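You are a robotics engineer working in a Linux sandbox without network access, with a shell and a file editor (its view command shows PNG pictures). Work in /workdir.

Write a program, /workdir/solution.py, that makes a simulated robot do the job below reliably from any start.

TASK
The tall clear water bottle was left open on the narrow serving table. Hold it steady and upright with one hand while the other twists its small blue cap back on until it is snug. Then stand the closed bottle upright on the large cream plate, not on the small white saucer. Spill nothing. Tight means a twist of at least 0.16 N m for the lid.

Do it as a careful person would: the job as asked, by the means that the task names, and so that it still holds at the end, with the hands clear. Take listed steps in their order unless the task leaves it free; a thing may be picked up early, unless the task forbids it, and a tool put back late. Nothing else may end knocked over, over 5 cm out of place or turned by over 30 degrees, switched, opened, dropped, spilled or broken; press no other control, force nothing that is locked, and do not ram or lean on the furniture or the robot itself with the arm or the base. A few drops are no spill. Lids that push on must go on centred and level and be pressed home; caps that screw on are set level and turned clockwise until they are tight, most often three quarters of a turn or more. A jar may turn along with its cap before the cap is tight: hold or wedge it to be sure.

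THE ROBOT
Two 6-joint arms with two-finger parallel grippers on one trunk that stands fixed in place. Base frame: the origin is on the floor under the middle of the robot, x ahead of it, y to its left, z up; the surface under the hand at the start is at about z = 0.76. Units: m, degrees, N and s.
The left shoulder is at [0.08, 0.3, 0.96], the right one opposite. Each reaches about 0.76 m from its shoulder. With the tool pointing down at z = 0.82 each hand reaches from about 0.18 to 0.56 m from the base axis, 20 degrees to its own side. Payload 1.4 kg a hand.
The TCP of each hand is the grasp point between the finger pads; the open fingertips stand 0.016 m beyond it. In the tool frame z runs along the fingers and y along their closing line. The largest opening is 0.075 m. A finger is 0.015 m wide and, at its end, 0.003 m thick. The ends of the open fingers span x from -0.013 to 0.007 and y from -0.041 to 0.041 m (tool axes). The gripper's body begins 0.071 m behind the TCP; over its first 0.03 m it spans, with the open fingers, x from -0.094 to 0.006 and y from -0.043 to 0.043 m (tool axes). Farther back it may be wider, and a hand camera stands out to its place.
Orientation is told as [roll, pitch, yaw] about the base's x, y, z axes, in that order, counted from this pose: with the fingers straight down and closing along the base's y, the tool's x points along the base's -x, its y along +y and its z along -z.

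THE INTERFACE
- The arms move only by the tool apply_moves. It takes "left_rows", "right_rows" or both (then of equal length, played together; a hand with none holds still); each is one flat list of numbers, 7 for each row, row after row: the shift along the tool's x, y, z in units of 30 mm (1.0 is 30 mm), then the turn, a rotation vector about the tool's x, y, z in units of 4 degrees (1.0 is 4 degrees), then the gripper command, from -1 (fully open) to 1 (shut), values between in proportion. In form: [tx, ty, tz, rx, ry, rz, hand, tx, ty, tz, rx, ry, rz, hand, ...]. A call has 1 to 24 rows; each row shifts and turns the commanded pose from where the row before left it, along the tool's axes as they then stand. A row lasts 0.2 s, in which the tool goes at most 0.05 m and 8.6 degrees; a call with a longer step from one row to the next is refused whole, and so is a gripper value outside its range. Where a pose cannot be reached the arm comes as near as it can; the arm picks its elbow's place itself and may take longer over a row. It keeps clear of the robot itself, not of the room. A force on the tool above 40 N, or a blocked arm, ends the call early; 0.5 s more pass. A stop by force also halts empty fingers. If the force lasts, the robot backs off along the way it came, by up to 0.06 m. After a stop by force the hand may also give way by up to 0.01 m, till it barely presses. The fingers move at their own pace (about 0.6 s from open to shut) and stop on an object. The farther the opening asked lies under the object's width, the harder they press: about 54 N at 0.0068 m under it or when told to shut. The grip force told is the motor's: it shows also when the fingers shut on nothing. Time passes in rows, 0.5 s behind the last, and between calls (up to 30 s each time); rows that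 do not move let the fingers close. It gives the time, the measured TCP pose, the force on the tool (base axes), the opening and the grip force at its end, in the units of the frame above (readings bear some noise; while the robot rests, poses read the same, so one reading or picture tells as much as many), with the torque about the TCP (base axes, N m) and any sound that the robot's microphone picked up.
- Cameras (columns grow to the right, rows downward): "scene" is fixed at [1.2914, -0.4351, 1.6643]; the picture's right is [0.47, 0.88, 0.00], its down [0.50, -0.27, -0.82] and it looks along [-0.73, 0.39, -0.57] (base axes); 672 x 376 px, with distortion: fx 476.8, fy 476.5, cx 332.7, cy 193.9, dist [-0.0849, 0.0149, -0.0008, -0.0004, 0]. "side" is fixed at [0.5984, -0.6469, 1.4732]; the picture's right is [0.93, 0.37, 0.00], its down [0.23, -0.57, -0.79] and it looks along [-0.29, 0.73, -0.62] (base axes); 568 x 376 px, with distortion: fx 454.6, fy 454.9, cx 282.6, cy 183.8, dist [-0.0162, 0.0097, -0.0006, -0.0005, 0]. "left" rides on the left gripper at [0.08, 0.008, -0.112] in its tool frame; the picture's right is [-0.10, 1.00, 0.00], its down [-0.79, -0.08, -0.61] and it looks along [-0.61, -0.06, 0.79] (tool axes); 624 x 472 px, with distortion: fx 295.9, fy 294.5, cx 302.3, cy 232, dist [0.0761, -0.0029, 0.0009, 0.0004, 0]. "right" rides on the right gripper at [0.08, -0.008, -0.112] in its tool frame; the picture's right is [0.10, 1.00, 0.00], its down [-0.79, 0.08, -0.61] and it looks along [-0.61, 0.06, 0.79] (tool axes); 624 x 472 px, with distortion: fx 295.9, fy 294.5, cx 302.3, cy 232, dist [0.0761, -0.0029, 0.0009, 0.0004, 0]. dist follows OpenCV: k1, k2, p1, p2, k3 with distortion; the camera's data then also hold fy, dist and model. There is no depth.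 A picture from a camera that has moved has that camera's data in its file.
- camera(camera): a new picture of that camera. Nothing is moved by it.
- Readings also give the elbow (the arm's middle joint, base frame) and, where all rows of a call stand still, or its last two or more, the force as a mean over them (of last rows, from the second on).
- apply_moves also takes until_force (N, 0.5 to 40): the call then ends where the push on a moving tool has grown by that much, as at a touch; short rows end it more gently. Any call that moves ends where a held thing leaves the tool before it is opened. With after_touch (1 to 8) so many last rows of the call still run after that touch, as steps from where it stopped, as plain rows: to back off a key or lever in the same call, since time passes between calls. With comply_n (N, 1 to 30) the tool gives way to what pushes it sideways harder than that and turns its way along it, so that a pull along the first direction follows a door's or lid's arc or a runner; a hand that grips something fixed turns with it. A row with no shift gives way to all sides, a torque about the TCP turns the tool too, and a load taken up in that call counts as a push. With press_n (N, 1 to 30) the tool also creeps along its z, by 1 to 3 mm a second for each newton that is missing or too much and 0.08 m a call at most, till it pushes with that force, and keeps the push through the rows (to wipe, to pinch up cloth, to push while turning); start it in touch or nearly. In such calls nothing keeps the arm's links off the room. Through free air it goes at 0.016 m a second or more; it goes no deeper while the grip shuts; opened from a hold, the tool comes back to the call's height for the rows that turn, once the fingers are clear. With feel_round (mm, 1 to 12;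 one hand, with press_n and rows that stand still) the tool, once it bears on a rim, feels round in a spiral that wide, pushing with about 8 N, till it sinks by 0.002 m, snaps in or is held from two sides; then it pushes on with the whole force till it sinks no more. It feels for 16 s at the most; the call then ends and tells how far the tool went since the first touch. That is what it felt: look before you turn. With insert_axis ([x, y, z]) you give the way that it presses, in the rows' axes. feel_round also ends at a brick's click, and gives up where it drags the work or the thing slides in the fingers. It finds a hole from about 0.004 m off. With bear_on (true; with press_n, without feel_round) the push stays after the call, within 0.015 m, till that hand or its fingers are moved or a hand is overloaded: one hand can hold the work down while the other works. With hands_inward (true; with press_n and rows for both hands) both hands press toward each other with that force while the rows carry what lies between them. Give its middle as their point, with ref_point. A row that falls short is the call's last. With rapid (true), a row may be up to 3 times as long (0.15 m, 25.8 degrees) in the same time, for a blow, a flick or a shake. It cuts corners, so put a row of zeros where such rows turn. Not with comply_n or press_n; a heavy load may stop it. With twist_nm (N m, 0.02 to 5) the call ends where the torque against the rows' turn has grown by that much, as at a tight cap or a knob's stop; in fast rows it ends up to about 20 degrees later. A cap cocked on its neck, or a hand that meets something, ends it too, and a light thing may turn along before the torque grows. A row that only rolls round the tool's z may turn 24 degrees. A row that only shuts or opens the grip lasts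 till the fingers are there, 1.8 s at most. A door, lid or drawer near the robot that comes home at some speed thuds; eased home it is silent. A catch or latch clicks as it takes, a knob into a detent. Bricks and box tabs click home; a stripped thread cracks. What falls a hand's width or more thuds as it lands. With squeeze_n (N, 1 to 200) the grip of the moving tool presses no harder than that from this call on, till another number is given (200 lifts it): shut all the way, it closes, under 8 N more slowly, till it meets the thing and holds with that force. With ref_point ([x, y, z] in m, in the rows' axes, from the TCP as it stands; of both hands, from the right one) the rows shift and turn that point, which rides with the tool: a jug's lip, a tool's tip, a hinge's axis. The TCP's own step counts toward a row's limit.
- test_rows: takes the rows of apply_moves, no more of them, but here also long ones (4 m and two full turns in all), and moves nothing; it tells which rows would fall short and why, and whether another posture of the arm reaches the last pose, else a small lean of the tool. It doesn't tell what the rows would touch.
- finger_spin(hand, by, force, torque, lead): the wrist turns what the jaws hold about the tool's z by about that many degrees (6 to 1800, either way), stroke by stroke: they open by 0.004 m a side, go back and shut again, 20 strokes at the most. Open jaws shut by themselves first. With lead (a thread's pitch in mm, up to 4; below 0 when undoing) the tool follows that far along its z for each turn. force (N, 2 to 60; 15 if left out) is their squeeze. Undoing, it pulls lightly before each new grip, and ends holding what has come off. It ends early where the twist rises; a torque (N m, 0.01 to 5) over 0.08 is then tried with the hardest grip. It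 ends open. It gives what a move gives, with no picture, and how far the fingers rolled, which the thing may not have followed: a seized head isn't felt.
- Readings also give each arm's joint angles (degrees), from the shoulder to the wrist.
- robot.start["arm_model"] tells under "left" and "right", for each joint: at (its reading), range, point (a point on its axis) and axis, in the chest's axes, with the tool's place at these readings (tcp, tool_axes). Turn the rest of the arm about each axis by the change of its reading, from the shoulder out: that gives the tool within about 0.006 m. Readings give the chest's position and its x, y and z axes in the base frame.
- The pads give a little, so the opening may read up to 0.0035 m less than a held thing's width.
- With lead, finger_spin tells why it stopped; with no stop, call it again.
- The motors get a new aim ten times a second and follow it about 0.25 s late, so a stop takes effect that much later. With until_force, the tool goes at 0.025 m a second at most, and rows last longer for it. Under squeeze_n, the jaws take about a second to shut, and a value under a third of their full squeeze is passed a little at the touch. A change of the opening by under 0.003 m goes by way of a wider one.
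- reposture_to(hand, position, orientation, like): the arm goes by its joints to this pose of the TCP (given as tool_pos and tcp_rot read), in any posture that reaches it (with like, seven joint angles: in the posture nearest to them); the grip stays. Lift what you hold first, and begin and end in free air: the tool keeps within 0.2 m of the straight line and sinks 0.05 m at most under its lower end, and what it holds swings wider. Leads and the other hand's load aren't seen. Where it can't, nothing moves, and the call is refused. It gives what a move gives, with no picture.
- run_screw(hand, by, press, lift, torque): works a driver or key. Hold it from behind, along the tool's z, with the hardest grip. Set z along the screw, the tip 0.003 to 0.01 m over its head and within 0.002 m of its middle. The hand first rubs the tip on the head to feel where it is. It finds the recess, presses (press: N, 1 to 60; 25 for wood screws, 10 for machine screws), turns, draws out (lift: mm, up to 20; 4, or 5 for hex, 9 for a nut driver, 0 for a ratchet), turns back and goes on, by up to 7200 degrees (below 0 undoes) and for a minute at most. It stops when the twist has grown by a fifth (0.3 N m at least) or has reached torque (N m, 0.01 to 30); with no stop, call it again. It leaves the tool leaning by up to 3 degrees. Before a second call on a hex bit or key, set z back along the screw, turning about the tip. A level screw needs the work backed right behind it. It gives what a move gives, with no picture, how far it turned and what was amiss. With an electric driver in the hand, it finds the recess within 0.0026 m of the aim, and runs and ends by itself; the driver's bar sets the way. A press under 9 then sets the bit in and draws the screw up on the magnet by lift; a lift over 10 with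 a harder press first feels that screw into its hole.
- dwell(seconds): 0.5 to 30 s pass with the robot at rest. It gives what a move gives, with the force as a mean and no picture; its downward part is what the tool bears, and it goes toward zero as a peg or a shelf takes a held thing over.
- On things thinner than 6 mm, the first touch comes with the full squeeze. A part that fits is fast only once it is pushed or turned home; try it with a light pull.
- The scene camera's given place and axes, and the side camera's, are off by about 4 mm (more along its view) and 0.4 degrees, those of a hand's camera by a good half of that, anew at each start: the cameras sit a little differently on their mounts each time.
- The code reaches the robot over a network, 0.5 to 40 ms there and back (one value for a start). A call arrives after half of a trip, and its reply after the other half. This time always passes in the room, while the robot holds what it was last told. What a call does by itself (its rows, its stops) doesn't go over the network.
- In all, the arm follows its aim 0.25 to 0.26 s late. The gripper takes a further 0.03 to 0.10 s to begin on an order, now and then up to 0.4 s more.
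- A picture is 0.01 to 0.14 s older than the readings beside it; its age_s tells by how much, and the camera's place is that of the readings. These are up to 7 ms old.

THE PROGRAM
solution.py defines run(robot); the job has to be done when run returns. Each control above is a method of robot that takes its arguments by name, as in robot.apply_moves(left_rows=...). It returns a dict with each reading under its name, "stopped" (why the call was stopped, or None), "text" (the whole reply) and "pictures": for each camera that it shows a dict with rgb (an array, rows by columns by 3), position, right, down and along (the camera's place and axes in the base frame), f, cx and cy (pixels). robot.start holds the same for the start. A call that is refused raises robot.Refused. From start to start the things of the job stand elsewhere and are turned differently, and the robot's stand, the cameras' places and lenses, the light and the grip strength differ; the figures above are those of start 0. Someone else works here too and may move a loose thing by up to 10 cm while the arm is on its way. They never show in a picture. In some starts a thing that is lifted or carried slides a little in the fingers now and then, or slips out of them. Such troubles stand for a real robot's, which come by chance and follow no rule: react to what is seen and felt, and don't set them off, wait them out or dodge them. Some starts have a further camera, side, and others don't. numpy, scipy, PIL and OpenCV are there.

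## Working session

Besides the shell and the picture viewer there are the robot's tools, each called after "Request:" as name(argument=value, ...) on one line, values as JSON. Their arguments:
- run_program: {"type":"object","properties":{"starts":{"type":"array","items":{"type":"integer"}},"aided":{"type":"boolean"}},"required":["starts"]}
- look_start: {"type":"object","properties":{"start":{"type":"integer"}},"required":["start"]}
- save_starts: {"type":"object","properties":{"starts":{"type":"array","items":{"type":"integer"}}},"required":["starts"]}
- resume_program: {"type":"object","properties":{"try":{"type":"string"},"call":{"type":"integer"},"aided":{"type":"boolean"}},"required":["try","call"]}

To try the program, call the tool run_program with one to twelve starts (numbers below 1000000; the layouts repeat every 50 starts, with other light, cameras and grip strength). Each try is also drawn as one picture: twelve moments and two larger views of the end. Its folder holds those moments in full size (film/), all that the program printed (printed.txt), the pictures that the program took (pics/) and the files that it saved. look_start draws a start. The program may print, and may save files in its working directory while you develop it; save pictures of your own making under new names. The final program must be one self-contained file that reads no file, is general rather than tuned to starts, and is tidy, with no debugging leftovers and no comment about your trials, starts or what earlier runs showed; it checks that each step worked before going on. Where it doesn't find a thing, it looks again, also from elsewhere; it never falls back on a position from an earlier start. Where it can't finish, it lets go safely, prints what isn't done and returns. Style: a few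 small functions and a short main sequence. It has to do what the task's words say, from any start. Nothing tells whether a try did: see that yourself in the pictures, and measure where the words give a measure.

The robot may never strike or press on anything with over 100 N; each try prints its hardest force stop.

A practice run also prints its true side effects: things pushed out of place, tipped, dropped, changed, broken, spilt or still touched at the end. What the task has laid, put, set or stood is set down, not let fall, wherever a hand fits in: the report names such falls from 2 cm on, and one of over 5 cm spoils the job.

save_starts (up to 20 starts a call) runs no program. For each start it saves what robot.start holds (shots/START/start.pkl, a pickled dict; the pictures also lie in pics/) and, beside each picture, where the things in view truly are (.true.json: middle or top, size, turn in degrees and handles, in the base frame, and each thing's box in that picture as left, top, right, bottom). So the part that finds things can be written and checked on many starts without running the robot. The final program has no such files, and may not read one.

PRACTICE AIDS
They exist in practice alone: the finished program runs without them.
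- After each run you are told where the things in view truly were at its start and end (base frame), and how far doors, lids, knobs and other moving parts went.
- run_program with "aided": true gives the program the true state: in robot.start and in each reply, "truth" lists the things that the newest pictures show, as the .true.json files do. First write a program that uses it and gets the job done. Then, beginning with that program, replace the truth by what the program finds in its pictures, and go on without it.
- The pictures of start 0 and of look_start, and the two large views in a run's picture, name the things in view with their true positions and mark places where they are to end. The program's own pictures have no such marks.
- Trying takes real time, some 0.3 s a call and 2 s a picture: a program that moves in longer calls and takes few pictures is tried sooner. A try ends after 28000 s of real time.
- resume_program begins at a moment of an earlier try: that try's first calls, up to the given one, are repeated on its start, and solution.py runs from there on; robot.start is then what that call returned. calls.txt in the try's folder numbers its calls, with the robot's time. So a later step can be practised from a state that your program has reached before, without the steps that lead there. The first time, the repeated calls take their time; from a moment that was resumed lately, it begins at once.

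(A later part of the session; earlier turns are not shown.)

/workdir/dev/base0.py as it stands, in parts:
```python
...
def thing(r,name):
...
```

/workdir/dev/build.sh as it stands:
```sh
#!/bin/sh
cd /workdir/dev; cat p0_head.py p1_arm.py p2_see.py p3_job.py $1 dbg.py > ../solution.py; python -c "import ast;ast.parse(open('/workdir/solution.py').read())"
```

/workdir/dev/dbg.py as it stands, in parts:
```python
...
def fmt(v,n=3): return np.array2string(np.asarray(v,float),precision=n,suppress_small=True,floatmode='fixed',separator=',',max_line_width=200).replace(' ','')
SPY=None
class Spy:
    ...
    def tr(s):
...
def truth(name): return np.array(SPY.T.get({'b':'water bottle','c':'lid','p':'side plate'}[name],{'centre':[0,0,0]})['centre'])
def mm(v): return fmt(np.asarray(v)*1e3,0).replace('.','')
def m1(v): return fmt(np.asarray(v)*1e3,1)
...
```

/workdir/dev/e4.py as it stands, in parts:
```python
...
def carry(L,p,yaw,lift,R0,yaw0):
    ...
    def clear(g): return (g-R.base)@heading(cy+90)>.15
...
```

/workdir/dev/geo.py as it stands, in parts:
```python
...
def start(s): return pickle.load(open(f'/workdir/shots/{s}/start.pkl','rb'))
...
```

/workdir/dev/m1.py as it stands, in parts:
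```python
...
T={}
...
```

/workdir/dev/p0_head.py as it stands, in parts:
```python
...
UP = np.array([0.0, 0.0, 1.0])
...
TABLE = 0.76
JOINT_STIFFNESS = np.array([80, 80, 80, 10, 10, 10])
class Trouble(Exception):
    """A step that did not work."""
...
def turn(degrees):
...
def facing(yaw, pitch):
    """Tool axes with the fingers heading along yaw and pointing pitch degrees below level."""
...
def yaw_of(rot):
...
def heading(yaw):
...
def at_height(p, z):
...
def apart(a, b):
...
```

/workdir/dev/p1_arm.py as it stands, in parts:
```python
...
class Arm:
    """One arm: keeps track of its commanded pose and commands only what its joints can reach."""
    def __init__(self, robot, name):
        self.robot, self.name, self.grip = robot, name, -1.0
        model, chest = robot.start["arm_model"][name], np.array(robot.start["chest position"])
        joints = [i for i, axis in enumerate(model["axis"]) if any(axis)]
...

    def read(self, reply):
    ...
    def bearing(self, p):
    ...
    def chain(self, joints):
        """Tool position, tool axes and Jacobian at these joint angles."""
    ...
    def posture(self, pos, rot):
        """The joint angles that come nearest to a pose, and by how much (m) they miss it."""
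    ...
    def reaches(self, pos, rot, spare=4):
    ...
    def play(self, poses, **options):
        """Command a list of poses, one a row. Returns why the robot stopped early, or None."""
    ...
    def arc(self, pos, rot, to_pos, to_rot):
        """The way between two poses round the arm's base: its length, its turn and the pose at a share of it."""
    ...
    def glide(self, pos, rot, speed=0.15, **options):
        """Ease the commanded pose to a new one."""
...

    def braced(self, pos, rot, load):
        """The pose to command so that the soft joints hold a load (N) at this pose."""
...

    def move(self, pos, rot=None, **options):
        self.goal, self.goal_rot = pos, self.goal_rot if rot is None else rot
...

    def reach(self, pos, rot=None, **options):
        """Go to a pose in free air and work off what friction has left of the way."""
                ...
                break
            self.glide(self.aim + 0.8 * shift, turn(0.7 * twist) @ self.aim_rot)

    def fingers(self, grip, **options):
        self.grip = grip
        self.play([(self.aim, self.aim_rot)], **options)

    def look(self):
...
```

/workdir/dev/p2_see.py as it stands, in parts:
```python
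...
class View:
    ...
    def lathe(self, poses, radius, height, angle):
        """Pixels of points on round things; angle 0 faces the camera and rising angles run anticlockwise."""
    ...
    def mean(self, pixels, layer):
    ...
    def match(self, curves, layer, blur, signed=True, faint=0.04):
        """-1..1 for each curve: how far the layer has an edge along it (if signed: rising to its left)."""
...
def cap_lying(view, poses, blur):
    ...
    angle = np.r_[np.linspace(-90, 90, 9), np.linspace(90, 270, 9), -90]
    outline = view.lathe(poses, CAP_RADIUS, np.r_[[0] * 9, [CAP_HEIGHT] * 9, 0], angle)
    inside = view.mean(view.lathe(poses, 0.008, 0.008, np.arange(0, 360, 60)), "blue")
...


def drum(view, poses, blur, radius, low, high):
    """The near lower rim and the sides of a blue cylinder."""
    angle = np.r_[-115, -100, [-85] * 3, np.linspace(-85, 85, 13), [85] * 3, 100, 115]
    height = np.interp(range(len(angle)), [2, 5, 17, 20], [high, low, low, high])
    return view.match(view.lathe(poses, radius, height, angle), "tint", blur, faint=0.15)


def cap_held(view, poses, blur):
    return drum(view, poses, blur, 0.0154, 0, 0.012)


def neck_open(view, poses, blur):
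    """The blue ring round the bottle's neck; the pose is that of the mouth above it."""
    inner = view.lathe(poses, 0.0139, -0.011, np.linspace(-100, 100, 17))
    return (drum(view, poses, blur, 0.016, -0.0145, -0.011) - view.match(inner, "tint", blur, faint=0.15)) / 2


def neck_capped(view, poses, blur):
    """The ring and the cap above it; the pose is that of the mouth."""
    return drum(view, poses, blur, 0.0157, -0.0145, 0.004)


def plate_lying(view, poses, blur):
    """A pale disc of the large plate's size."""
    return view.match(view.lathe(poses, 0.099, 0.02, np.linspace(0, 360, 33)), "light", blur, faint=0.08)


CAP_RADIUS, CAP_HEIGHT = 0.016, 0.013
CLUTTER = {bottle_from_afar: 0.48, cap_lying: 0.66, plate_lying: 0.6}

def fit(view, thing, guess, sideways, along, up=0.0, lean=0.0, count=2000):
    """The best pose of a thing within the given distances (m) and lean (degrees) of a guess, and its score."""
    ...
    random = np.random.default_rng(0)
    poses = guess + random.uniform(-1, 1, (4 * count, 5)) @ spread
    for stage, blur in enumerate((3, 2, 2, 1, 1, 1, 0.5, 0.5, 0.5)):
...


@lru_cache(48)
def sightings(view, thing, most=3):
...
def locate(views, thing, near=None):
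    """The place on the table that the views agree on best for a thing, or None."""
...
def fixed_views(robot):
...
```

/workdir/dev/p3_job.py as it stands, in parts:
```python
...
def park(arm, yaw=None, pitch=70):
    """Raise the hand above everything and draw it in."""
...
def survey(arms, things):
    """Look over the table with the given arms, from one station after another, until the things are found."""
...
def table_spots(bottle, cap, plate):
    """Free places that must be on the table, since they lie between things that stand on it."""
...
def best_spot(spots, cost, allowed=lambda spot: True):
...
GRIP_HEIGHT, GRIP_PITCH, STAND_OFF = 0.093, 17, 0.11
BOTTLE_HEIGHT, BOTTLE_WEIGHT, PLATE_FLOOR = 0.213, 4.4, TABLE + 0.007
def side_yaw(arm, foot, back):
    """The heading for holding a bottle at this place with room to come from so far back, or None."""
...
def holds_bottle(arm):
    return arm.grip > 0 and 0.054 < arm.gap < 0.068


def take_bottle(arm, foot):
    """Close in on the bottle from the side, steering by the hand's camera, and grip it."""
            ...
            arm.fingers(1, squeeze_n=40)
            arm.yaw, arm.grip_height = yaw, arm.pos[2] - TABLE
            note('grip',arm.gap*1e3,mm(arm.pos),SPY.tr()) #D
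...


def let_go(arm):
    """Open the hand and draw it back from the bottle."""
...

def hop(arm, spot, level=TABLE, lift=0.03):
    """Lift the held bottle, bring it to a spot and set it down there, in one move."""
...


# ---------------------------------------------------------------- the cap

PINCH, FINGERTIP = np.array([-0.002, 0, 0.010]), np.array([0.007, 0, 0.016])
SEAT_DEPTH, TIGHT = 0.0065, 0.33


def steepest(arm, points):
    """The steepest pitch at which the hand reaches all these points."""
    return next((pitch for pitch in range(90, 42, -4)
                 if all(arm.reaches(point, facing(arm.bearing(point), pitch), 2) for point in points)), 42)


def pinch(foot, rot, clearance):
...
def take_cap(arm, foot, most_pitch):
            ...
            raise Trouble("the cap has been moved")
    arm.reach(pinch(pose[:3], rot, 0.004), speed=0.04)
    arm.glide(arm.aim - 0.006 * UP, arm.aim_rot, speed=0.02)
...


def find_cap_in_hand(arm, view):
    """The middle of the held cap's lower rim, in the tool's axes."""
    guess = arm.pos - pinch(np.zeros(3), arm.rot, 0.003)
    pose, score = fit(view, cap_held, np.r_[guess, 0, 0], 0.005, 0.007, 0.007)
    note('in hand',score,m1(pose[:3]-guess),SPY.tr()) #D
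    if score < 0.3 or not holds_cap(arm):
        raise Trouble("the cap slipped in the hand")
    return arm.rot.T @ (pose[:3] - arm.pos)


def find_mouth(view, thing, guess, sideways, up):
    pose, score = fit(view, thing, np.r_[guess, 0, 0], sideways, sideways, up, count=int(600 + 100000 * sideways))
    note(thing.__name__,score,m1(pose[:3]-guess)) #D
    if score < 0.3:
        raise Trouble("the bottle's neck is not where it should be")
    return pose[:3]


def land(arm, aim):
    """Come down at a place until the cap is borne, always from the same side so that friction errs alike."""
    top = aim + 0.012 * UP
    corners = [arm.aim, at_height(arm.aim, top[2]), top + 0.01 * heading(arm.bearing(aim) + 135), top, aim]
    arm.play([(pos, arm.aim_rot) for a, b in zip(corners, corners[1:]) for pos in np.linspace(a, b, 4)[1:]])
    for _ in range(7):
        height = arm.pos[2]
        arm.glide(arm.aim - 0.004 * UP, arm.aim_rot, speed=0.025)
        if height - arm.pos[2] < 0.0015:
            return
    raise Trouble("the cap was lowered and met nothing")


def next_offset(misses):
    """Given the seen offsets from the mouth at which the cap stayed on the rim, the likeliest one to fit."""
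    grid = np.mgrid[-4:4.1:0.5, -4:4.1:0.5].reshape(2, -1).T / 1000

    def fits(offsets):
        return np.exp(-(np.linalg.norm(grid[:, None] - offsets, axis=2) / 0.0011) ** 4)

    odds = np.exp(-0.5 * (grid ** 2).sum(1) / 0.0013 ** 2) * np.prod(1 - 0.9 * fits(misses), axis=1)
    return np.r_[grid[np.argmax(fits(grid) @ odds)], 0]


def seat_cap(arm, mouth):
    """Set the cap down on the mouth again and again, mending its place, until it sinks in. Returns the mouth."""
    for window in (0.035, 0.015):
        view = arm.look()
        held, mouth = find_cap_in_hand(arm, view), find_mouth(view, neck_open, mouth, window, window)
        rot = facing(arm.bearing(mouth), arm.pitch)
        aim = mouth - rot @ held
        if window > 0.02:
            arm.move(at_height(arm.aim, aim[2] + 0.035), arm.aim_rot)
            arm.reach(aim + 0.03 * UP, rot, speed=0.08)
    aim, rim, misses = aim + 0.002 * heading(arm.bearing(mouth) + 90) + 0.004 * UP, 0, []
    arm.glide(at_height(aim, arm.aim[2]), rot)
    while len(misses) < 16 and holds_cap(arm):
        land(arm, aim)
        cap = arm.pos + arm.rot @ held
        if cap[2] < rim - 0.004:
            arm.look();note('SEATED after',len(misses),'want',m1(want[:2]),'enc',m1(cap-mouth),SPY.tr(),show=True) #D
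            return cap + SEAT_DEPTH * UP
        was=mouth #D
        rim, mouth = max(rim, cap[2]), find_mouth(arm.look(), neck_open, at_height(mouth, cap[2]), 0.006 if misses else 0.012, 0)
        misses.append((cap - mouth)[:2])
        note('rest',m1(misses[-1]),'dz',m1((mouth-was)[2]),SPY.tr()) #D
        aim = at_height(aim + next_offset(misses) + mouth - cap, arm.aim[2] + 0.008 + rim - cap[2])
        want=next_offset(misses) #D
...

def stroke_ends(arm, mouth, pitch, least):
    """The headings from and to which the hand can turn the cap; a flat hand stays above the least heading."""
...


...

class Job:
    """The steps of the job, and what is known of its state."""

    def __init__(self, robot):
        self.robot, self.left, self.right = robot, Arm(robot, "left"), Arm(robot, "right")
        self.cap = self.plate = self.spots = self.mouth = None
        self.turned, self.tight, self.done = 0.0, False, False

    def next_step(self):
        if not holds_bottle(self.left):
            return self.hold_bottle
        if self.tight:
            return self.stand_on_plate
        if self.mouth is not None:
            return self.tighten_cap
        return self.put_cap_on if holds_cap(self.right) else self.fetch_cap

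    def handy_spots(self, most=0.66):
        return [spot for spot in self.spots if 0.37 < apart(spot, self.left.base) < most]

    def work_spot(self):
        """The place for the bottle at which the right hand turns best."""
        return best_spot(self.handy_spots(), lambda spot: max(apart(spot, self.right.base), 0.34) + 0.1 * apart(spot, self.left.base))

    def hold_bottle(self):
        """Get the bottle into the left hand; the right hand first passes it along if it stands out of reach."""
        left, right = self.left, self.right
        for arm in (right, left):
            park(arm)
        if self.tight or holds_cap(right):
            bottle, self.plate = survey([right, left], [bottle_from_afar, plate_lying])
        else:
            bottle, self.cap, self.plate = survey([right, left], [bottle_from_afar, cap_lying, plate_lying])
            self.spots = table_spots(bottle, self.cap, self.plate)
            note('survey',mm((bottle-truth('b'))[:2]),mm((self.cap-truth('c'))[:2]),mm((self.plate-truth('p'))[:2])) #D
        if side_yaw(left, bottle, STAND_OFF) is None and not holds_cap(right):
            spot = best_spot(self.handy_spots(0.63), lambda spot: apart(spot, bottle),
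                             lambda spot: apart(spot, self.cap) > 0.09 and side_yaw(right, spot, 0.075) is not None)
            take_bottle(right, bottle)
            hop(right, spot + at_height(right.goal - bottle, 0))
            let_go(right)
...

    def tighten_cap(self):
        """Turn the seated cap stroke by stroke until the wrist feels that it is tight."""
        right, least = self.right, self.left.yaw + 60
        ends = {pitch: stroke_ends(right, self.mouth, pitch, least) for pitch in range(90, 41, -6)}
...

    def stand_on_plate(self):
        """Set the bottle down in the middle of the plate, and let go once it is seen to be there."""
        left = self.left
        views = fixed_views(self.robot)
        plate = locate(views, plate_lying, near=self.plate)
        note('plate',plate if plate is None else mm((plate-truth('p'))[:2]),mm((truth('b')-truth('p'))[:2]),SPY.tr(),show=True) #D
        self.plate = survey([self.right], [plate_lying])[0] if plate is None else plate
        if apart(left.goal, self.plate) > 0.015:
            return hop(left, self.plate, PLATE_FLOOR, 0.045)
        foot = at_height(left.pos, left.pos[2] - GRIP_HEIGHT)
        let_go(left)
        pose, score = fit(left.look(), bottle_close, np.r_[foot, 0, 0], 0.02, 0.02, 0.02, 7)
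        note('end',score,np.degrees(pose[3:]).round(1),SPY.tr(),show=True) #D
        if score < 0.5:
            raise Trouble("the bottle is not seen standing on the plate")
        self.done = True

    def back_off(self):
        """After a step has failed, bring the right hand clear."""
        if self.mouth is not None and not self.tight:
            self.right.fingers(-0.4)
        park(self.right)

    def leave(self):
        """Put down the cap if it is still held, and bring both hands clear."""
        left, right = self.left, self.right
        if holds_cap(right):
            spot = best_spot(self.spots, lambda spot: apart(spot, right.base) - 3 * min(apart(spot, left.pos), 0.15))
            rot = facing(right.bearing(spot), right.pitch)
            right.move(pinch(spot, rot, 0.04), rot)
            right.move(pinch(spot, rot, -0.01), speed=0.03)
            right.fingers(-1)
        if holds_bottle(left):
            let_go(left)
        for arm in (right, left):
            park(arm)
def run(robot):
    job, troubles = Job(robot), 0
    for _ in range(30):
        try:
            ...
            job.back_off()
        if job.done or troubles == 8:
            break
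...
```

Request:
resume_program(try="023_start152", call=73, aided=true)

```text
start 152: the program ran to its end; ended at 114 s after 8 calls; force stops 0; side effects: water bottle tipped; spilled 146 ml or g; something was spilt; picture: runs/029_start152/film.png
truly, at the start (base frame, m): water bottle middle [0.504, -0.282, 0.866], turned 118.0 degrees; side plate middle [0.582, 0.335, 0.77], turned 47.0 degrees; lid middle [0.63, -0.293, 0.766], turned -90.0 degrees
truly, at the end (base frame, m): water bottle middle [0.543, 0.009, 0.792], turned -162.0 degrees; side plate middle [0.582, 0.335, 0.77], turned 47.0 degrees; lid middle [0.63, -0.293, 0.766], turned -90.0 degrees
[3 p0] 61.7 34.4 B[516,-132,867]t0 C[630,-293,766]t0y-90
[4 p0] TEXT hop ['stopped in row 12 (left hand): the held thing left the tool; the comma']
[4 p0] the bottle slipped in the hand
[4 p0] 55.4 [528,-100,955] B[526,-111,869]t13 C[630,-293,766]t0y-90
3 run 106.9 [0.5063, -0.1388, 0.8764] 0.0617 [-3.6, 3.1, 1.1] None
4 hop 110.4 [0.528, -0.0998, 0.9549] 0.0554 [-2.6, 2.5, 0.7] stopped in row 12 (left hand): the held thing left the tool; the commanded pose is now the measured one
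[5 p1] B[526,-111,869]t13 C[630,-293,766]t0y-90
[8 p2] B[541,8,792]t90 C[630,-293,766]t0y-90
```

View /workdir/runs/029_start152/film.png

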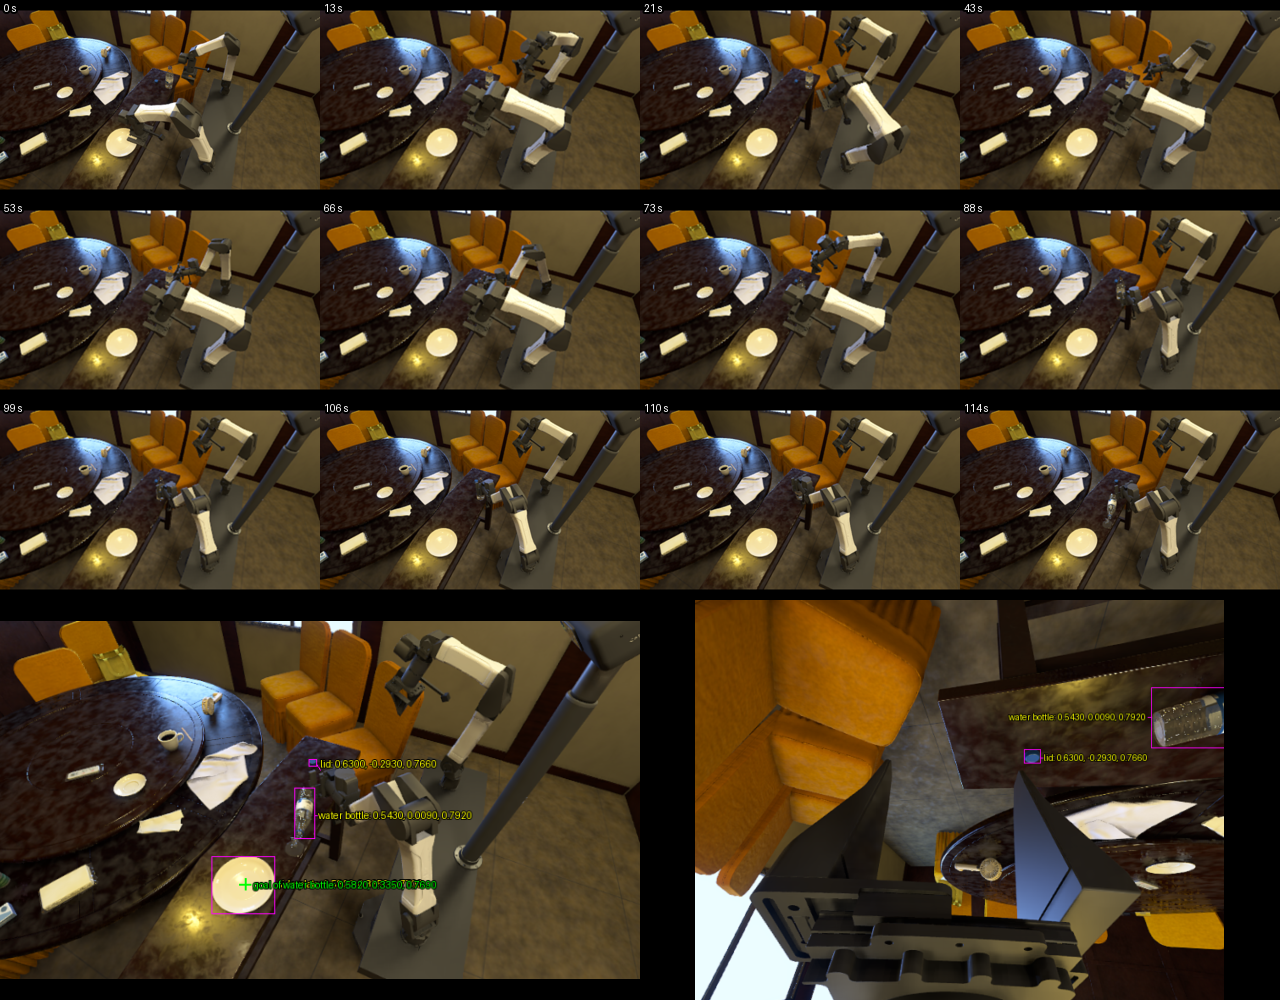

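```bash
cd /workdir/runs/029_start152; ls . film pics; tail -12 calls.txt | cut -c1-250
```

```text
.:
calls.pkl
calls.txt
film
film.png
log.pkl
notes.txt
pics
printed.txt
solution.py

film:
00_0s.png
01_13s.png
02_21s.png
03_43s.png
04_53s.png
05_66s.png
06_73s.png
07_88s.png
08_99s.png
09_106s.png
10_110s.png
11_114s.png

pics:
091_scene.json
091_scene.png
094_scene.json
094_scene.png
097_scene.json
097_scene.png
70 100.7 s apply_moves
71 102.3 s apply_moves
72 103.1 s apply_moves
73 105.0 s apply_moves
74 106.0 s dwell
75 106.1 s camera
76 106.9 s apply_moves
77 110.4 s apply_moves
78 110.4 s camera
79 111.4 s apply_moves
80 114.0 s apply_moves
81 114.1 s camera
```

```bash
cd /workdir/runs; for r in 012_start133 013_start133 014_start133; do echo == $r; cut -c1-260 $r/printed.txt | head -40; done; sed -n '/^def run/,/^# ====/p' 012_start133/solution.py | tail -30
```

```text
== 012_start133
  TEXT 2 run 65.9 stopped in row 13 (left hand): the arm was blocked; the commanded pose is now the measured one []
one 4.4 STOP [-2.,2.,2.] lag 0 0.0 0.867 3
  TEXT 3 run 70.0 stopped in row 14 (left hand): the arm was blocked; the commanded pose is now the measured one []
side STOP [12.,25.,1.] lag 0 0.0 0.868 4
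  TEXT 4 run 73.8 stopped in row 13 (left hand): the arm was blocked; the commanded pose is now the measured one []
tiny STOP [16.,28.,2.] lag 0 0.0 0.868 3
down  [5.,3.,1.] lag 7 1.0 0.867 1
  TEXT 6 run 79.8 stopped in row 15 (left hand): the arm was blocked; the commanded pose is now the measured one []
one 5.5 STOP [3.,1.,19.] lag 0 0.0 0.883 0
  TEXT 7 run 83.7 stopped in row 13 (left hand): the arm was blocked; the commanded pose is now the measured one []
side STOP [19.,18.,22.] lag 0 0.0 0.887 1
  TEXT 8 run 87.3 stopped in row 12 (left hand): the arm was blocked; the commanded pose is now the measured one []
tiny STOP [22.,23.,21.] lag 0 0.0 0.886 1
down  [5.,4.,1.] lag 6 0.5 0.867 1
  TEXT 10 run 92.6 stopped in row 11 (left hand): the arm was blocked; the commanded pose is now the measured one []
one 4.4 STOP [0.,4.,2.] lag 0 0.0 0.867 2
  TEXT 11 run 96.1 stopped in row 12 (left hand): the arm was blocked; the commanded pose is now the measured one []
side STOP [15.,22.,2.] lag 0 0.0 0.867 2
  TEXT 12 run 99.5 stopped in row 11 (left hand): the arm was blocked; the commanded pose is now the measured one []
tiny STOP [18.,26.,2.] lag 0 0.0 0.867 2
down  [3.,5.,2.] lag 6 0.8 0.867 1
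step 2  [5.,1.,10.] lag 15 2.1 0.874 2
  TEXT 15 run 103.9 stopped in row 2 (left hand): the arm was blocked; the commanded pose is now the measured one []
step 3 STOP [2.,3.,0.] lag 0 0.0 0.867 0
down  [1.,2.,0.] lag 2 0.5 0.867 0
  TEXT 17 run 107.5 stopped in row 8 (left hand): the arm was blocked; the commanded pose is now the measured one []
jump 4 STOP [-1.,-0.,-0.] lag 0 0.0 0.867 0
down  [0.,1.,-0.] lag 1 0.1 0.867 0
  TEXT 19 run 111.4 stopped in row 10 (left hand): the arm was blocked; the commanded pose is now the measured one []
jump 5 STOP [2.,1.,-0.] lag 0 0.0 0.867 1
down  [1.,0.,-0.] lag 1 0.2 0.867 1
== 013_start133
[3 p-1 69s] hop [0.490,-0.050,0.875] [0.002,-0.004,0.002] [-0.300,0.100,-0.300] B[0.504,-0.052,0.867]t0 C[0.480,-0.204,0.766]t0y-90.0
[4 p-1 75s] hop [0.480,-0.140,0.875] [0.003,-0.001,0.004] [-0.200,0.400,0.000] B[0.498,-0.138,0.867]t1 C[0.480,-0.204,0.766]t0y-90.0
dict_keys(['water bottle', 'side plate', 'lid', 'cloth napkin', 'paper tissue'])
[0.46 0.39 0.77]
Traceback (most recent call last):
  File "solution.py", line 634, in run
    try: real_run(SPY)
         ~~~~~~~~^^^^^
  File "solution.py", line 590, in run
    hop(L,p,TABLE+.009,.045)
    ~~~^^^^^^^^^^^^^^^^^^^^^
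  File "solution.py", line 450, in hop
    arm.play(poses)
    ~~~~~~~~^^^^^^^
  File "solution.py", line 119, in play
    reply = self.robot.apply_moves(**{self.name + "_rows": [float(v) for v in rows]}, **options)
  File "solution.py", line 615, in call
    r=getattr(s.robot,name)(*a,**k); s.take(r); s.n+=1; who=s.who()
Refused: row 9 steps farther than a row can; nothing moved
== 014_start133
[3 p-1 69s] hop [0.490,-0.050,0.875] [0.002,-0.004,0.002] [-0.100,0.200,-0.500] B[0.504,-0.053,0.867]t0 C[0.480,-0.204,0.766]t0y-90.0
[4 p-1 76s] hop [0.480,-0.140,0.875] [0.003,-0.001,0.004] [-0.200,0.400,0.100] B[0.498,-0.137,0.867]t0 C[0.480,-0.204,0.766]t0y-90.0
dict_keys(['water bottle', 'side plate', 'lid', 'cloth napkin', 'paper tissue'])
[0.46 0.39 0.77]
[6 p0 82s] hop [0.460,0.390,0.884] [0.003,-0.001,-0.003] [0.100,1.700,-0.400] B[0.472,0.387,0.873]t2 C[0.480,-0.204,0.766]t0y-90.0
[8 p1 88s] hop [0.475,0.390,0.884] [0.003,-0.001,-0.002] [0.200,1.100,-0.200] B[0.488,0.385,0.873]t1 C[0.480,-0.204,0.766]t0y-90.0
[11 p2 92s] end B[0.487,0.384,0.873]t0 C[0.480,-0.204,0.766]t0y-90.0
    right.look();note('over',right.pos-right.goal,SPY.tr()) #D
    fixed_views(robot) #D

def run(robot):
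    robot.start.update(robot.dwell(seconds=.5))
    L=Arm(robot,'left');L.grip=1
    p0,r0=L.pos,L.rot
    def sh(tag,ok): print(tag,'' if ok else 'STOP',fmt((L.pos-p0)*1e3,0),'lag',round(np.linalg.norm(L.aim-L.pos)*1e3),round(np.linalg.norm(angles(L.aim_rot@L.rot.T)),1),SPY.T['water bottle']['centre'][2],SPY.T['water bottle']['tilt'])
    for load,lift in ((4.4,.03),(5.5,.03),(4.4,.02)):
        L.load=load;sh(f'one {load}',L.move(p0+lift*UP,r0,speed=.05))
        sh('side',L.move(p0+lift*UP+.03*heading(L.bearing(p0)+90),r0,speed=.05))
        sh('tiny',L.move(p0+lift*UP+.033*heading(L.bearing(p0)+90),r0,speed=.05))
        L.load=0;sh('down',L.move(p0,r0,speed=.05))
    for load in (2,3,4,4.5,5,5.5,6,6.5):
        L.load=load;ok=L.move(p0,r0,speed=.05);sh(f'step {load}',ok)
        if not ok: break
    L.load=0;sh('down',L.move(p0,r0,speed=.05))
    for load in (4,5):
        L.load=load;sh(f'jump {load}',L.move(p0,r0,speed=.05))
        L.load=0;sh('down',L.move(p0,r0,speed=.05))


# ======== development wrapper (not part of the final program)
def run(robot):
    global SPY
    SPY=Spy(robot)
    try: real_run(SPY)
    except Exception: traceback.print_exc(file=sys.stdout)
    finally:
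        pickle.dump(SPY.log,open('log.pkl','wb')); pickle.dump((SPY.calls,{k:v for k,v in robot.start.items() if k!='pictures'}),open('calls.pkl','wb'))
```

```bash
cd /workdir/dev; cat > x_hop.py <<'E'

def run(robot):
    robot.start.update(robot.dwell(seconds=.5))
    L=Arm(robot,'left'); L.grip=1
    robot.camera(camera='scene')
    p0,r0=L.pos,L.rot; side=heading(L.bearing(p0)-90)
    def go(tag,way):
        stop=L.play([L.braced(p0+d*side+h*UP,r0,w) for d,h,w in way])
        note(tag,'STOP '+stop[:32] if stop else 'ok',mm(L.pos-p0),'lag',mm(L.aim-L.pos),'gap',L.gap*1e3,'Bz',truth('b')[2]*1e3-867,SPY.T['water bottle']['tilt'],show=True)
    def down():
        d=(L.pos-p0)@side
        L.glide(p0+d*side-.003*UP,r0); L.glide(p0,r0)
    W=4.4
    lift=[(0,0,W/3),(0,0,2*W/3),(0,.008,W),(0,.017,W),(0,.025,W)]
    go('A lift',lift); 
    go('A side',[(d,.025,W) for d in (.013,.027,.04)])
    go('A side',[(d,.025,W) for d in (.053,.067,.08)])
    down()
    go('C lift+side',lift+[(d,.025,W) for d in (.013,.027,.04)])
    go('C side',[(d,.025,W) for d in (.053,.067,.08)])
    go('C still',[(d,.025,W) for d in (.08,.08,.08)])
    down()
    go('E lift+dip',lift+[(0,.02,W)])
    go('E side',[(d,.02,W) for d in (.013,.027,.04)])
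    down()
    go('F lift+relax',lift+[(0,.025,W-1),(0,.025,W-2)])
    go('F side',[(d,.025,W-2) for d in (.013,.027,.04)])
    go('F side',[(d,.025,W-2) for d in (.053,.067,.08)])
    down()
    go('G fast',[(0,0,W*.6),(0,.025,W)])
    go('G side',[(d,.025,W) for d in (.02,.04)])
    down()
E
./build.sh x_hop.py
```

```text
(no output)
```

Request:
resume_program(try="023_start150", call=43, aided=true)

```text
start 150: the program ran to its end; ended at 93 s after 25 calls; force stops 0; side effects: water bottle is still touched; picture: runs/030_start150/film.png
truly, at the start (base frame, m): water bottle middle [0.449, -0.039, 0.866], turned -11.0 degrees; side plate middle [0.448, 0.275, 0.77], turned -150.0 degrees; lid middle [0.48, -0.221, 0.766], turned -90.0 degrees; cloth napkin middle [0.823, -0.251, 0.768]
truly, at the end (base frame, m): water bottle middle [0.44, -0.053, 0.867], turned -13.0 degrees; side plate middle [0.448, 0.275, 0.77], turned -150.0 degrees; lid middle [0.48, -0.221, 0.766], turned -90.0 degrees; cloth napkin middle [0.823, -0.251, 0.768]
[3 p0] A lift ok [2,-1,14] lag [11,-11,54] gap 63.8 Bz 10.0 2
[4 p0] A side ok [-26,-31,15] lag [11,-11,53] gap 63.8 Bz 11.0 1
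[5 p0] A side ok [-52,-61,21] lag [10,-12,47] gap 63.8 Bz 18.0 1
[8 p0] C lift+side ok [-26,-30,13] lag [12,-12,55] gap 63.8 Bz 10.0 2
[9 p0] C side ok [-52,-63,22] lag [10,-11,46] gap 63.8 Bz 19.0 1
[10 p0] C still ok [-52,-63,22] lag [10,-11,46] gap 63.8 Bz 19.0 1
[13 p0] E lift+dip ok [-1,-4,12] lag [15,-8,51] gap 63.8 Bz 9.0 2
[14 p0] E side ok [-26,-31,13] lag [12,-12,50] gap 63.8 Bz 10.0 2
[17 p0] F lift+relax ok [-5,-0,6] lag [12,-6,42] gap 63.8 Bz 4.0 4
[18 p0] F side ok [-31,-26,5] lag [11,-11,44] gap 63.8 Bz 2.0 5
[19 p0] F side ok [-57,-56,10] lag [10,-11,38] gap 63.8 Bz 8.0 4
[22 p0] G fast ok [-3,-5,11] lag [16,-7,57] gap 63.8 Bz 8.0 3
[23 p0] G side ok [-26,-32,14] lag [12,-11,54] gap 63.8 Bz 11.0 3
```

```bash
cd /workdir/dev; mkdir -p bak1 && cp p0_head.py p1_arm.py p2_see.py p3_job.py bak1/ && python - <<'E'
import re
def sub(path, old, new):
    s=open(path).read(); assert s.count(old)==1,(path,old,s.count(old)); open(path,'w').write(s.replace(old,new))
def between(path, a, b, new):
    s=open(path).read(); i=s.index(a); j=s.index(b,i) if b else len(s); open(path,'w').write(s[:i]+new+s[j:])

# ---- arm
sub('p1_arm.py','''        self.robot, self.name, self.grip = robot, name, -1.0
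''','''        self.robot, self.name, self.grip, self.load = robot, name, -1.0, 0.0
        self.pitch = self.first_height = self.grip_height = None
''')
between('p1_arm.py','    def braced(','    def move(','''    def bear(self, pos, rot, load, rows):
        """Go to a pose while taking up or giving off a load (N), with the soft joints braced against it."""
        along, poses = self.arc(self.goal, self.goal_rot, pos, rot)[2], []
        for share in np.arange(1, rows + 1) / rows:
            row_pos, row_rot = along(share)
            jacobian = self.chain(self.posture(row_pos, row_rot)[0])[2]
            sag = jacobian @ (jacobian[2] * (self.load + share * (load - self.load)) / JOINT_STIFFNESS)
            poses.append((row_pos + sag[:3], turn(np.degrees(sag[3:])) @ row_rot))
        self.goal, self.goal_rot, self.load = pos, rot, load
        self.play(poses)

''')
sub('p1_arm.py','''                break
            self.glide(self.aim + 0.8 * shift, turn(0.7 * twist) @ self.aim_rot)
''','''                break
            self.glide(self.aim + 0.8 * shift, turn(0.7 * twist) @ self.aim_rot)
        if np.linalg.norm(pos - self.pos) > 0.012:
            raise Trouble(f"the {self.name} hand did not get to its place")
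''')

# ---- seeing
sub('p2_see.py','outline = view.lathe(poses, CAP_RADIUS, np.r_[[0] * 9, [CAP_HEIGHT] * 9, 0], angle)','outline = view.lathe(poses, 0.0155, np.r_[[0] * 9, [0.013] * 9, 0], angle)')
between('p2_see.py','def drum(','def plate_lying','''def drum(view, poses, blur, radius, low, high):
    """The near lower rim and the sides of a blue cylinder."""
    angle = np.r_[[-85] * 4, np.linspace(-75, 75, 13), [85] * 4]
    height = np.interp(range(len(angle)), [0, 3, 17, 20], [high, low, low, high])
    return view.match(view.lathe(poses, radius, height, angle), "tint", blur, faint=0.15)


def cap_held(view, poses, blur):
    return drum(view, poses, blur, 0.0155, 0, 0.009)


def neck_open(view, poses, blur):
    """The blue ring round the bottle's neck; the pose is that of the mouth above it."""
    inner = view.lathe(poses, 0.0144, -0.0123, np.linspace(-100, 100, 17))
    return (drum(view, poses, blur, 0.0157, -0.0159, -0.0123) - view.match(inner, "tint", blur, faint=0.15)) / 2


def neck_capped(view, poses, blur):
    """The ring and the cap above it; the pose is that of the mouth."""
    return drum(view, poses, blur, 0.0157, -0.0159, 0.003)


def cap_on_rim(view, poses, blur):
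    """The cap level with the mouth. In place of a slant the pose holds the cap's offset from the mouth, 1 mm a degree."""
    cap, offset = poses * [1, 1, 1, 0, 0], np.degrees(poses[:, 3:]) / 1000 @ np.eye(2, 5)
    return 0.4 * cap_held(view, cap, blur) + 0.6 * neck_open(view, cap - offset, blur)


''')
sub('p2_see.py','CAP_RADIUS, CAP_HEIGHT = 0.016, 0.013\n','')
between('p2_see.py','    poses = guess + random.uniform','@lru_cache(48)','''    steps = random.uniform(-1, 1, (4 * count, 5))
    for stage, blur in enumerate((3, 2, 2, 1, 1, 1, 0.5, 0.5, 0.5)):
        scores = thing(view, guess + steps @ spread, blur)
        best = steps[np.argsort(-scores)[:max(count // 40 >> stage, 4)]]
        shape = np.r_[0.12 * 0.6 ** stage * np.eye(5), (best - best.mean(0)) / np.sqrt(4 * len(best))]
        steps = random.permutation(np.resize(best, (count, 5))) + random.normal(size=(count, len(shape))) @ shape
        steps = np.r_[best, steps.clip(-1.3, 1.3)]
    return guess + best[0] @ spread, float(scores.max())


''')

# ---- bottle
sub('p3_job.py','''    return arm.grip > 0 and 0.054 < arm.gap < 0.068
''','''    """Whether the fingers are on the bottle's body, about where they first gripped it."""
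    return arm.grip > 0 and 0.057 < arm.gap < 0.068 and arm.grip_height < arm.first_height + 0.02
''')
sub('p3_job.py','arm.yaw, arm.grip_height = yaw, arm.pos[2] - TABLE','arm.first_height = arm.grip_height = arm.pos[2] - TABLE')
between('p3_job.py','def hop(','# ---------------------------------------------------------------- the cap','''def carry(arm, spot, lift=0.032):
    """Bring the held bottle to hang over a spot, in short steps. If it slides down, stand it up and lift it anew."""
    yaw = side_yaw(arm, spot, 0.075)
    if yaw is None:
        raise Trouble("the place for the bottle is out of reach")
    rot = turn((yaw - yaw_of(arm.goal_rot)) * UP) @ arm.goal_rot
    for _ in range(40):
        height, gap = TABLE + arm.grip_height + lift, arm.gap
        length, degrees, along = arm.arc(at_height(arm.goal, height), arm.goal_rot, at_height(spot, height), rot)
        if arm.load and length < 0.001:
            return
        share = 1 / np.ceil(max(length / 0.045, degrees / 12)) if arm.load else 0
        arm.bear(*along(share), BOTTLE_WEIGHT, 3 if arm.load else 5)
        note('carry',round(share,2),mm(arm.pos-arm.goal),arm.gap*1e3,SPY.tr()) #D
        if arm.gap < 0.015:
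            break
        if arm.pos[2] > height + 0.012 or arm.gap < gap - 0.004:
            midway, midway_rot = along(share / 2)
            arm.bear(at_height(midway, arm.pos[2] - 0.005), midway_rot, 0, 6)
            arm.grip_height = arm.pos[2] - TABLE
            note('SLID',mm(arm.grip_height-arm.first_height),arm.gap*1e3,SPY.tr(),show=True) #D
    raise Trouble("the bottle slipped out of the hand")


def set_down(arm, level=TABLE):
    arm.bear(at_height(arm.goal, level + arm.grip_height - 0.003), arm.goal_rot, 0, 7)
    arm.grip_height = arm.pos[2] - level
    note('set down',mm(arm.pos-arm.goal),mm(arm.grip_height-arm.first_height),arm.gap*1e3,SPY.tr()) #D


''')

# ---- cap
sub('p3_job.py','for pitch in range(90, 42, -4)\n                 if all(arm.reaches(point, facing(arm.bearing(point), pitch), 2) for point in points)), 42)',
 'for pitch in range(90, flattest, -4)\n                 if all(arm.reaches(point, facing(arm.bearing(point), pitch), 2) for point in points)), flattest)')
sub('p3_job.py','def steepest(arm, points):','def steepest(arm, points, flattest=42):')
sub('p3_job.py','SEAT_DEPTH, TIGHT = 0.0065, 0.33','SEAT_DEPTH, TIGHT, OVER_BOTTLE = 0.0065, 0.33, 1.03')
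sub('p3_job.py','''    arm.reach(pinch(pose[:3], rot, 0.004), speed=0.04)''','''    arm.reach(pinch(pose[:3], rot, 0.003), speed=0.04)''')
between('p3_job.py','def find_cap_in_hand','def land(','''def find_cap_in_hand(arm, view):
    """The middle of the held cap's lower rim, in the tool's axes."""
    guess = arm.pos - pinch(np.zeros(3), arm.rot, 0.004)
    pose, score = fit(view, cap_held, np.r_[guess, 0, 0], 0.004, 0.006, 0.007)
    note('in hand',score,m1(pose[:3]-guess),SPY.tr()) #D
    if score < 0.3 or not holds_cap(arm):
        raise Trouble("the cap slipped in the hand")
    return arm.rot.T @ (pose[:3] - arm.pos)


def find_mouth(view, thing, guess, sideways, up):
    pose, score = fit(view, thing, np.r_[guess, 0, 0], sideways, sideways, up, count=int(600 + 100000 * sideways))
    note(thing.__name__,score,m1(pose[:3]-guess)) #D
    if score < 0.4:
        raise Trouble("the bottle's neck is not where it should be")
    return pose[:3]


def hover(arm, mouth):
    """Bring the cap down to just over the mouth. Returns where it is held and the pose to command for landing."""
    for window, height in ((0.03, 0.028), (0.012, 0.014), (0.006, None)):
        view = arm.look()
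        held, mouth = find_cap_in_hand(arm, view), find_mouth(view, neck_open, mouth, window, 0.7 * window)
        if height:
            arm.reach(mouth - arm.goal_rot @ held + height * UP, speed=0.06)
    return held, arm.aim + mouth - arm.pos - arm.rot @ held


''')
between('p3_job.py','def next_offset','def stroke_ends','''def next_offset(misses):
    """Given the seen offsets (ahead, aside) from the mouth at which the cap stayed on the rim, the likeliest one to fit."""
    grid = np.mgrid[-4:4.1:0.25, -3:3.1:0.25].reshape(2, -1).T / 1000

    def fits(offsets):
        return np.exp(-(np.linalg.norm(grid[:, None] - offsets, axis=2) / 0.0011) ** 4)

    odds = (4 + (((grid - [0.0005, 0]) / [0.0012, 0.0007]) ** 2).sum(1)) ** -3 * np.prod(1 - 0.9 * fits(misses), axis=1)
    return grid[np.argmax(fits(grid) @ odds)]


def seat_cap(arm, mouth):
    """Set the cap down on the mouth again and again, mending its place, until it sinks in. Returns the mouth."""
    held, aim = hover(arm, mouth)
    axes = turn(yaw_of(arm.goal_rot) * UP)[:, :2]
    aim, rim, misses = aim + axes @ [0.002, 0.001] + 0.004 * UP, 0, []
    while len(misses) < 16 and holds_cap(arm):
        land(arm, aim)
        cap = arm.pos + arm.rot @ held
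        if arm.pos[2] < rim - 0.004:
            note('SEATED after',len(misses),'want',m1(want),SPY.tr(),show=True) #D
            return find_mouth(arm.look(), neck_capped, cap + SEAT_DEPTH * UP, 0.004, 0.004)
        pose, score = fit(arm.look(), cap_on_rim, np.r_[cap, 0, 0], 0.004, 0.006, 0.007, 9, count=1500)
        note('rest',score,'off',fmt(np.degrees(pose[3:])@axes[:2],1),'true',m1((truth('c')-truth('b'))@axes),'moved',m1(pose[:3]-cap),SPY.tr()) #D
        if score < 0.4:
            raise Trouble("the cap is not seen on the mouth")
        held, rim = arm.rot.T @ (pose[:3] - arm.pos), arm.pos[2]
        misses.append(np.degrees(pose[3:]) / 1000 @ axes[:2])
        aim = at_height(aim + axes @ (next_offset(misses) - misses[-1]), arm.aim[2] + 0.008)
        want=next_offset(misses) #D
    raise Trouble("the cap did not go onto the neck")


''')

between('p3_job.py','class Job:','    def tighten_cap','''class Job:
    """The steps of the job, and what is known of its state."""

    def __init__(self, robot):
        self.robot, self.left, self.right = robot, Arm(robot, "left"), Arm(robot, "right")
        self.bottle = self.cap = self.plate = self.spots = self.mouth = None
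        self.turned, self.tight, self.done = 0.0, False, False

    def next_step(self):
        if not holds_bottle(self.left):
            return self.hold_bottle
        if self.tight:
            return self.stand_on_plate
        if self.mouth is not None:
            return self.tighten_cap
        return self.put_cap_on if holds_cap(self.right) else self.fetch_cap

    def work_spot(self, bottle, allowed=lambda spot: True):
        """The place for the bottle at which the right hand turns best and still has room to pick up the cap."""
        left, right = self.left, self.right

        def room(spot):
            return (spot - right.base) @ heading(right.bearing(self.cap) + 90)

        def cost(spot):
            return (max(apart(spot, right.base), 0.36) + 0.1 * apart(spot, left.base) + 3 * max(0.14 - room(spot), 0)
                    + 0.04 * (spot is not bottle))

        handy = [spot for spot in self.spots if 0.37 < apart(spot, left.base) < 0.64]
        return best_spot(handy + [bottle], cost, lambda spot: room(spot) > 0.1 and allowed(spot))

    def look_round(self):
        """Find the things that the job still needs. Returns the bottle's place."""
        arms = [self.right, self.left]
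        for arm in arms:
            park(arm)
        if self.mouth is not None or holds_cap(self.right):
            return survey(arms, [bottle_from_afar])[0]
        bottle, self.cap, self.plate = survey(arms, [bottle_from_afar, cap_lying, plate_lying])
        self.spots = table_spots(bottle, self.cap, self.plate)
        note('survey',mm((bottle-truth('b'))[:2]),mm((self.cap-truth('c'))[:2]),mm((self.plate-truth('p'))[:2])) #D
        return bottle

    def hold_bottle(self):
        """Get the bottle into the left hand; the right hand first passes it along if it stands out of reach."""
        left, right = self.left, self.right
        if left.grip > 0:
            bottle = at_height(left.goal, TABLE)
            let_go(left)
        else:
            bottle = self.look_round()
        if side_yaw(left, bottle, STAND_OFF) is None and not holds_cap(right):
            spot = self.work_spot(bottle, lambda spot: spot is not bottle and side_yaw(right, spot, 0.075) is not None)
            take_bottle(right, bottle)
            try:
                carry(right, spot + at_height(right.goal - bottle, 0))
            finally:
                set_down(right)
                let_go(right)
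            park(right)
            bottle = spot
        take_bottle(left, bottle)

    def fetch_cap(self):
        """Bring the bottle to where it is out of the right hand's way and pick up the cap."""
        left, right, bottle = self.left, self.right, at_height(self.left.goal, TABLE)
        if self.cap is None:
            self.cap = survey([right], [cap_lying])[0]
        spot = self.work_spot(bottle)
        if apart(spot, bottle) > 0.015:
            carry(left, spot)
            return set_down(left)
        cap, self.cap = self.cap, None
        take_cap(right, cap, steepest(right, [at_height(bottle + 0.015 * heading(right.bearing(bottle)), OVER_BOTTLE)]))

    def put_cap_on(self):
        """Lift the cap straight up, bring it across to the bottle and seat it."""
        right, mouth = self.right, at_height(self.left.pos, TABLE + BOTTLE_HEIGHT)
        above = at_height(right.aim, OVER_BOTTLE)
        right.move(above, facing(right.bearing(above), min(right.pitch, steepest(right, [above], 26))))
        rot = facing(right.bearing(mouth), right.pitch)
        right.reach(at_height(mouth - rot @ PINCH, OVER_BOTTLE), rot)
        self.mouth, self.turned = seat_cap(right, mouth), 0.0

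''')
sub('p3_job.py','self.left.yaw + 60','yaw_of(self.left.rot) + 60')
between('p3_job.py','    def stand_on_plate','    def leave','''    def stand_on_plate(self):
        """Carry the bottle until it is seen to hang over the middle of the plate, set it down and let go."""
        left = self.left
        for _ in range(4):
            plate = locate(fixed_views(self.robot), plate_lying, near=self.plate)
            note('plate',plate if plate is None else mm((plate-truth('p'))[:2]),mm((truth('b')-truth('p'))[:2]),SPY.tr()) #D
            self.plate = survey([self.right], [plate_lying])[0] if plate is None else plate
            if apart(left.goal, self.plate) < 0.015:
                break
            carry(left, self.plate, 0.045)
        set_down(left, PLATE_FLOOR)
        height = PLATE_FLOOR + left.first_height
        foot = at_height(left.pos, height - GRIP_HEIGHT)
        let_go(left)
        left.move(at_height(left.goal, height + 0.01))
        pose, score = fit(left.look(), bottle_close, np.r_[foot, 0, 0], 0.025, 0.025, 0.025, 7, count=4000)
        note('end',score,np.degrees(pose[3:]).round(1),mm((truth('b')-truth('p'))[:2]),SPY.tr(),show=True) #D
        if score < 0.5:
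            raise Trouble("the bottle is not seen standing on the plate")
        self.done = True

    def back_off(self):
        """After a step has failed, put down a bottle that still hangs and bring the right hand clear."""
        left, right = self.left, self.right
        if left.load:
            set_down(left)
        if self.mouth is not None and not self.tight:
            right.fingers(-0.4)
        if holds_cap(right):
            right.move(right.aim + 0.03 * UP, right.aim_rot, speed=0.06)
        else:
            park(right)

''')
sub('p3_job.py','''        if holds_bottle(left):
            let_go(left)
        for arm''','''        if left.grip > 0:
            let_go(left)
        for arm''')
sub('p3_job.py','for _ in range(30):','for _ in range(40):')
sub('p3_job.py','troubles == 8','troubles == 10')
E
grep -n "self.bottle\|\.yaw\b\|braced\|hop(" p*.py | grep -v old; ./build.sh
```

```text
p1_arm.py:93:        """Go to a pose while taking up or giving off a load (N), with the soft joints braced against it."""
p3_job.py:330:        self.bottle = self.cap = self.plate = self.spots = self.mouth = None
```

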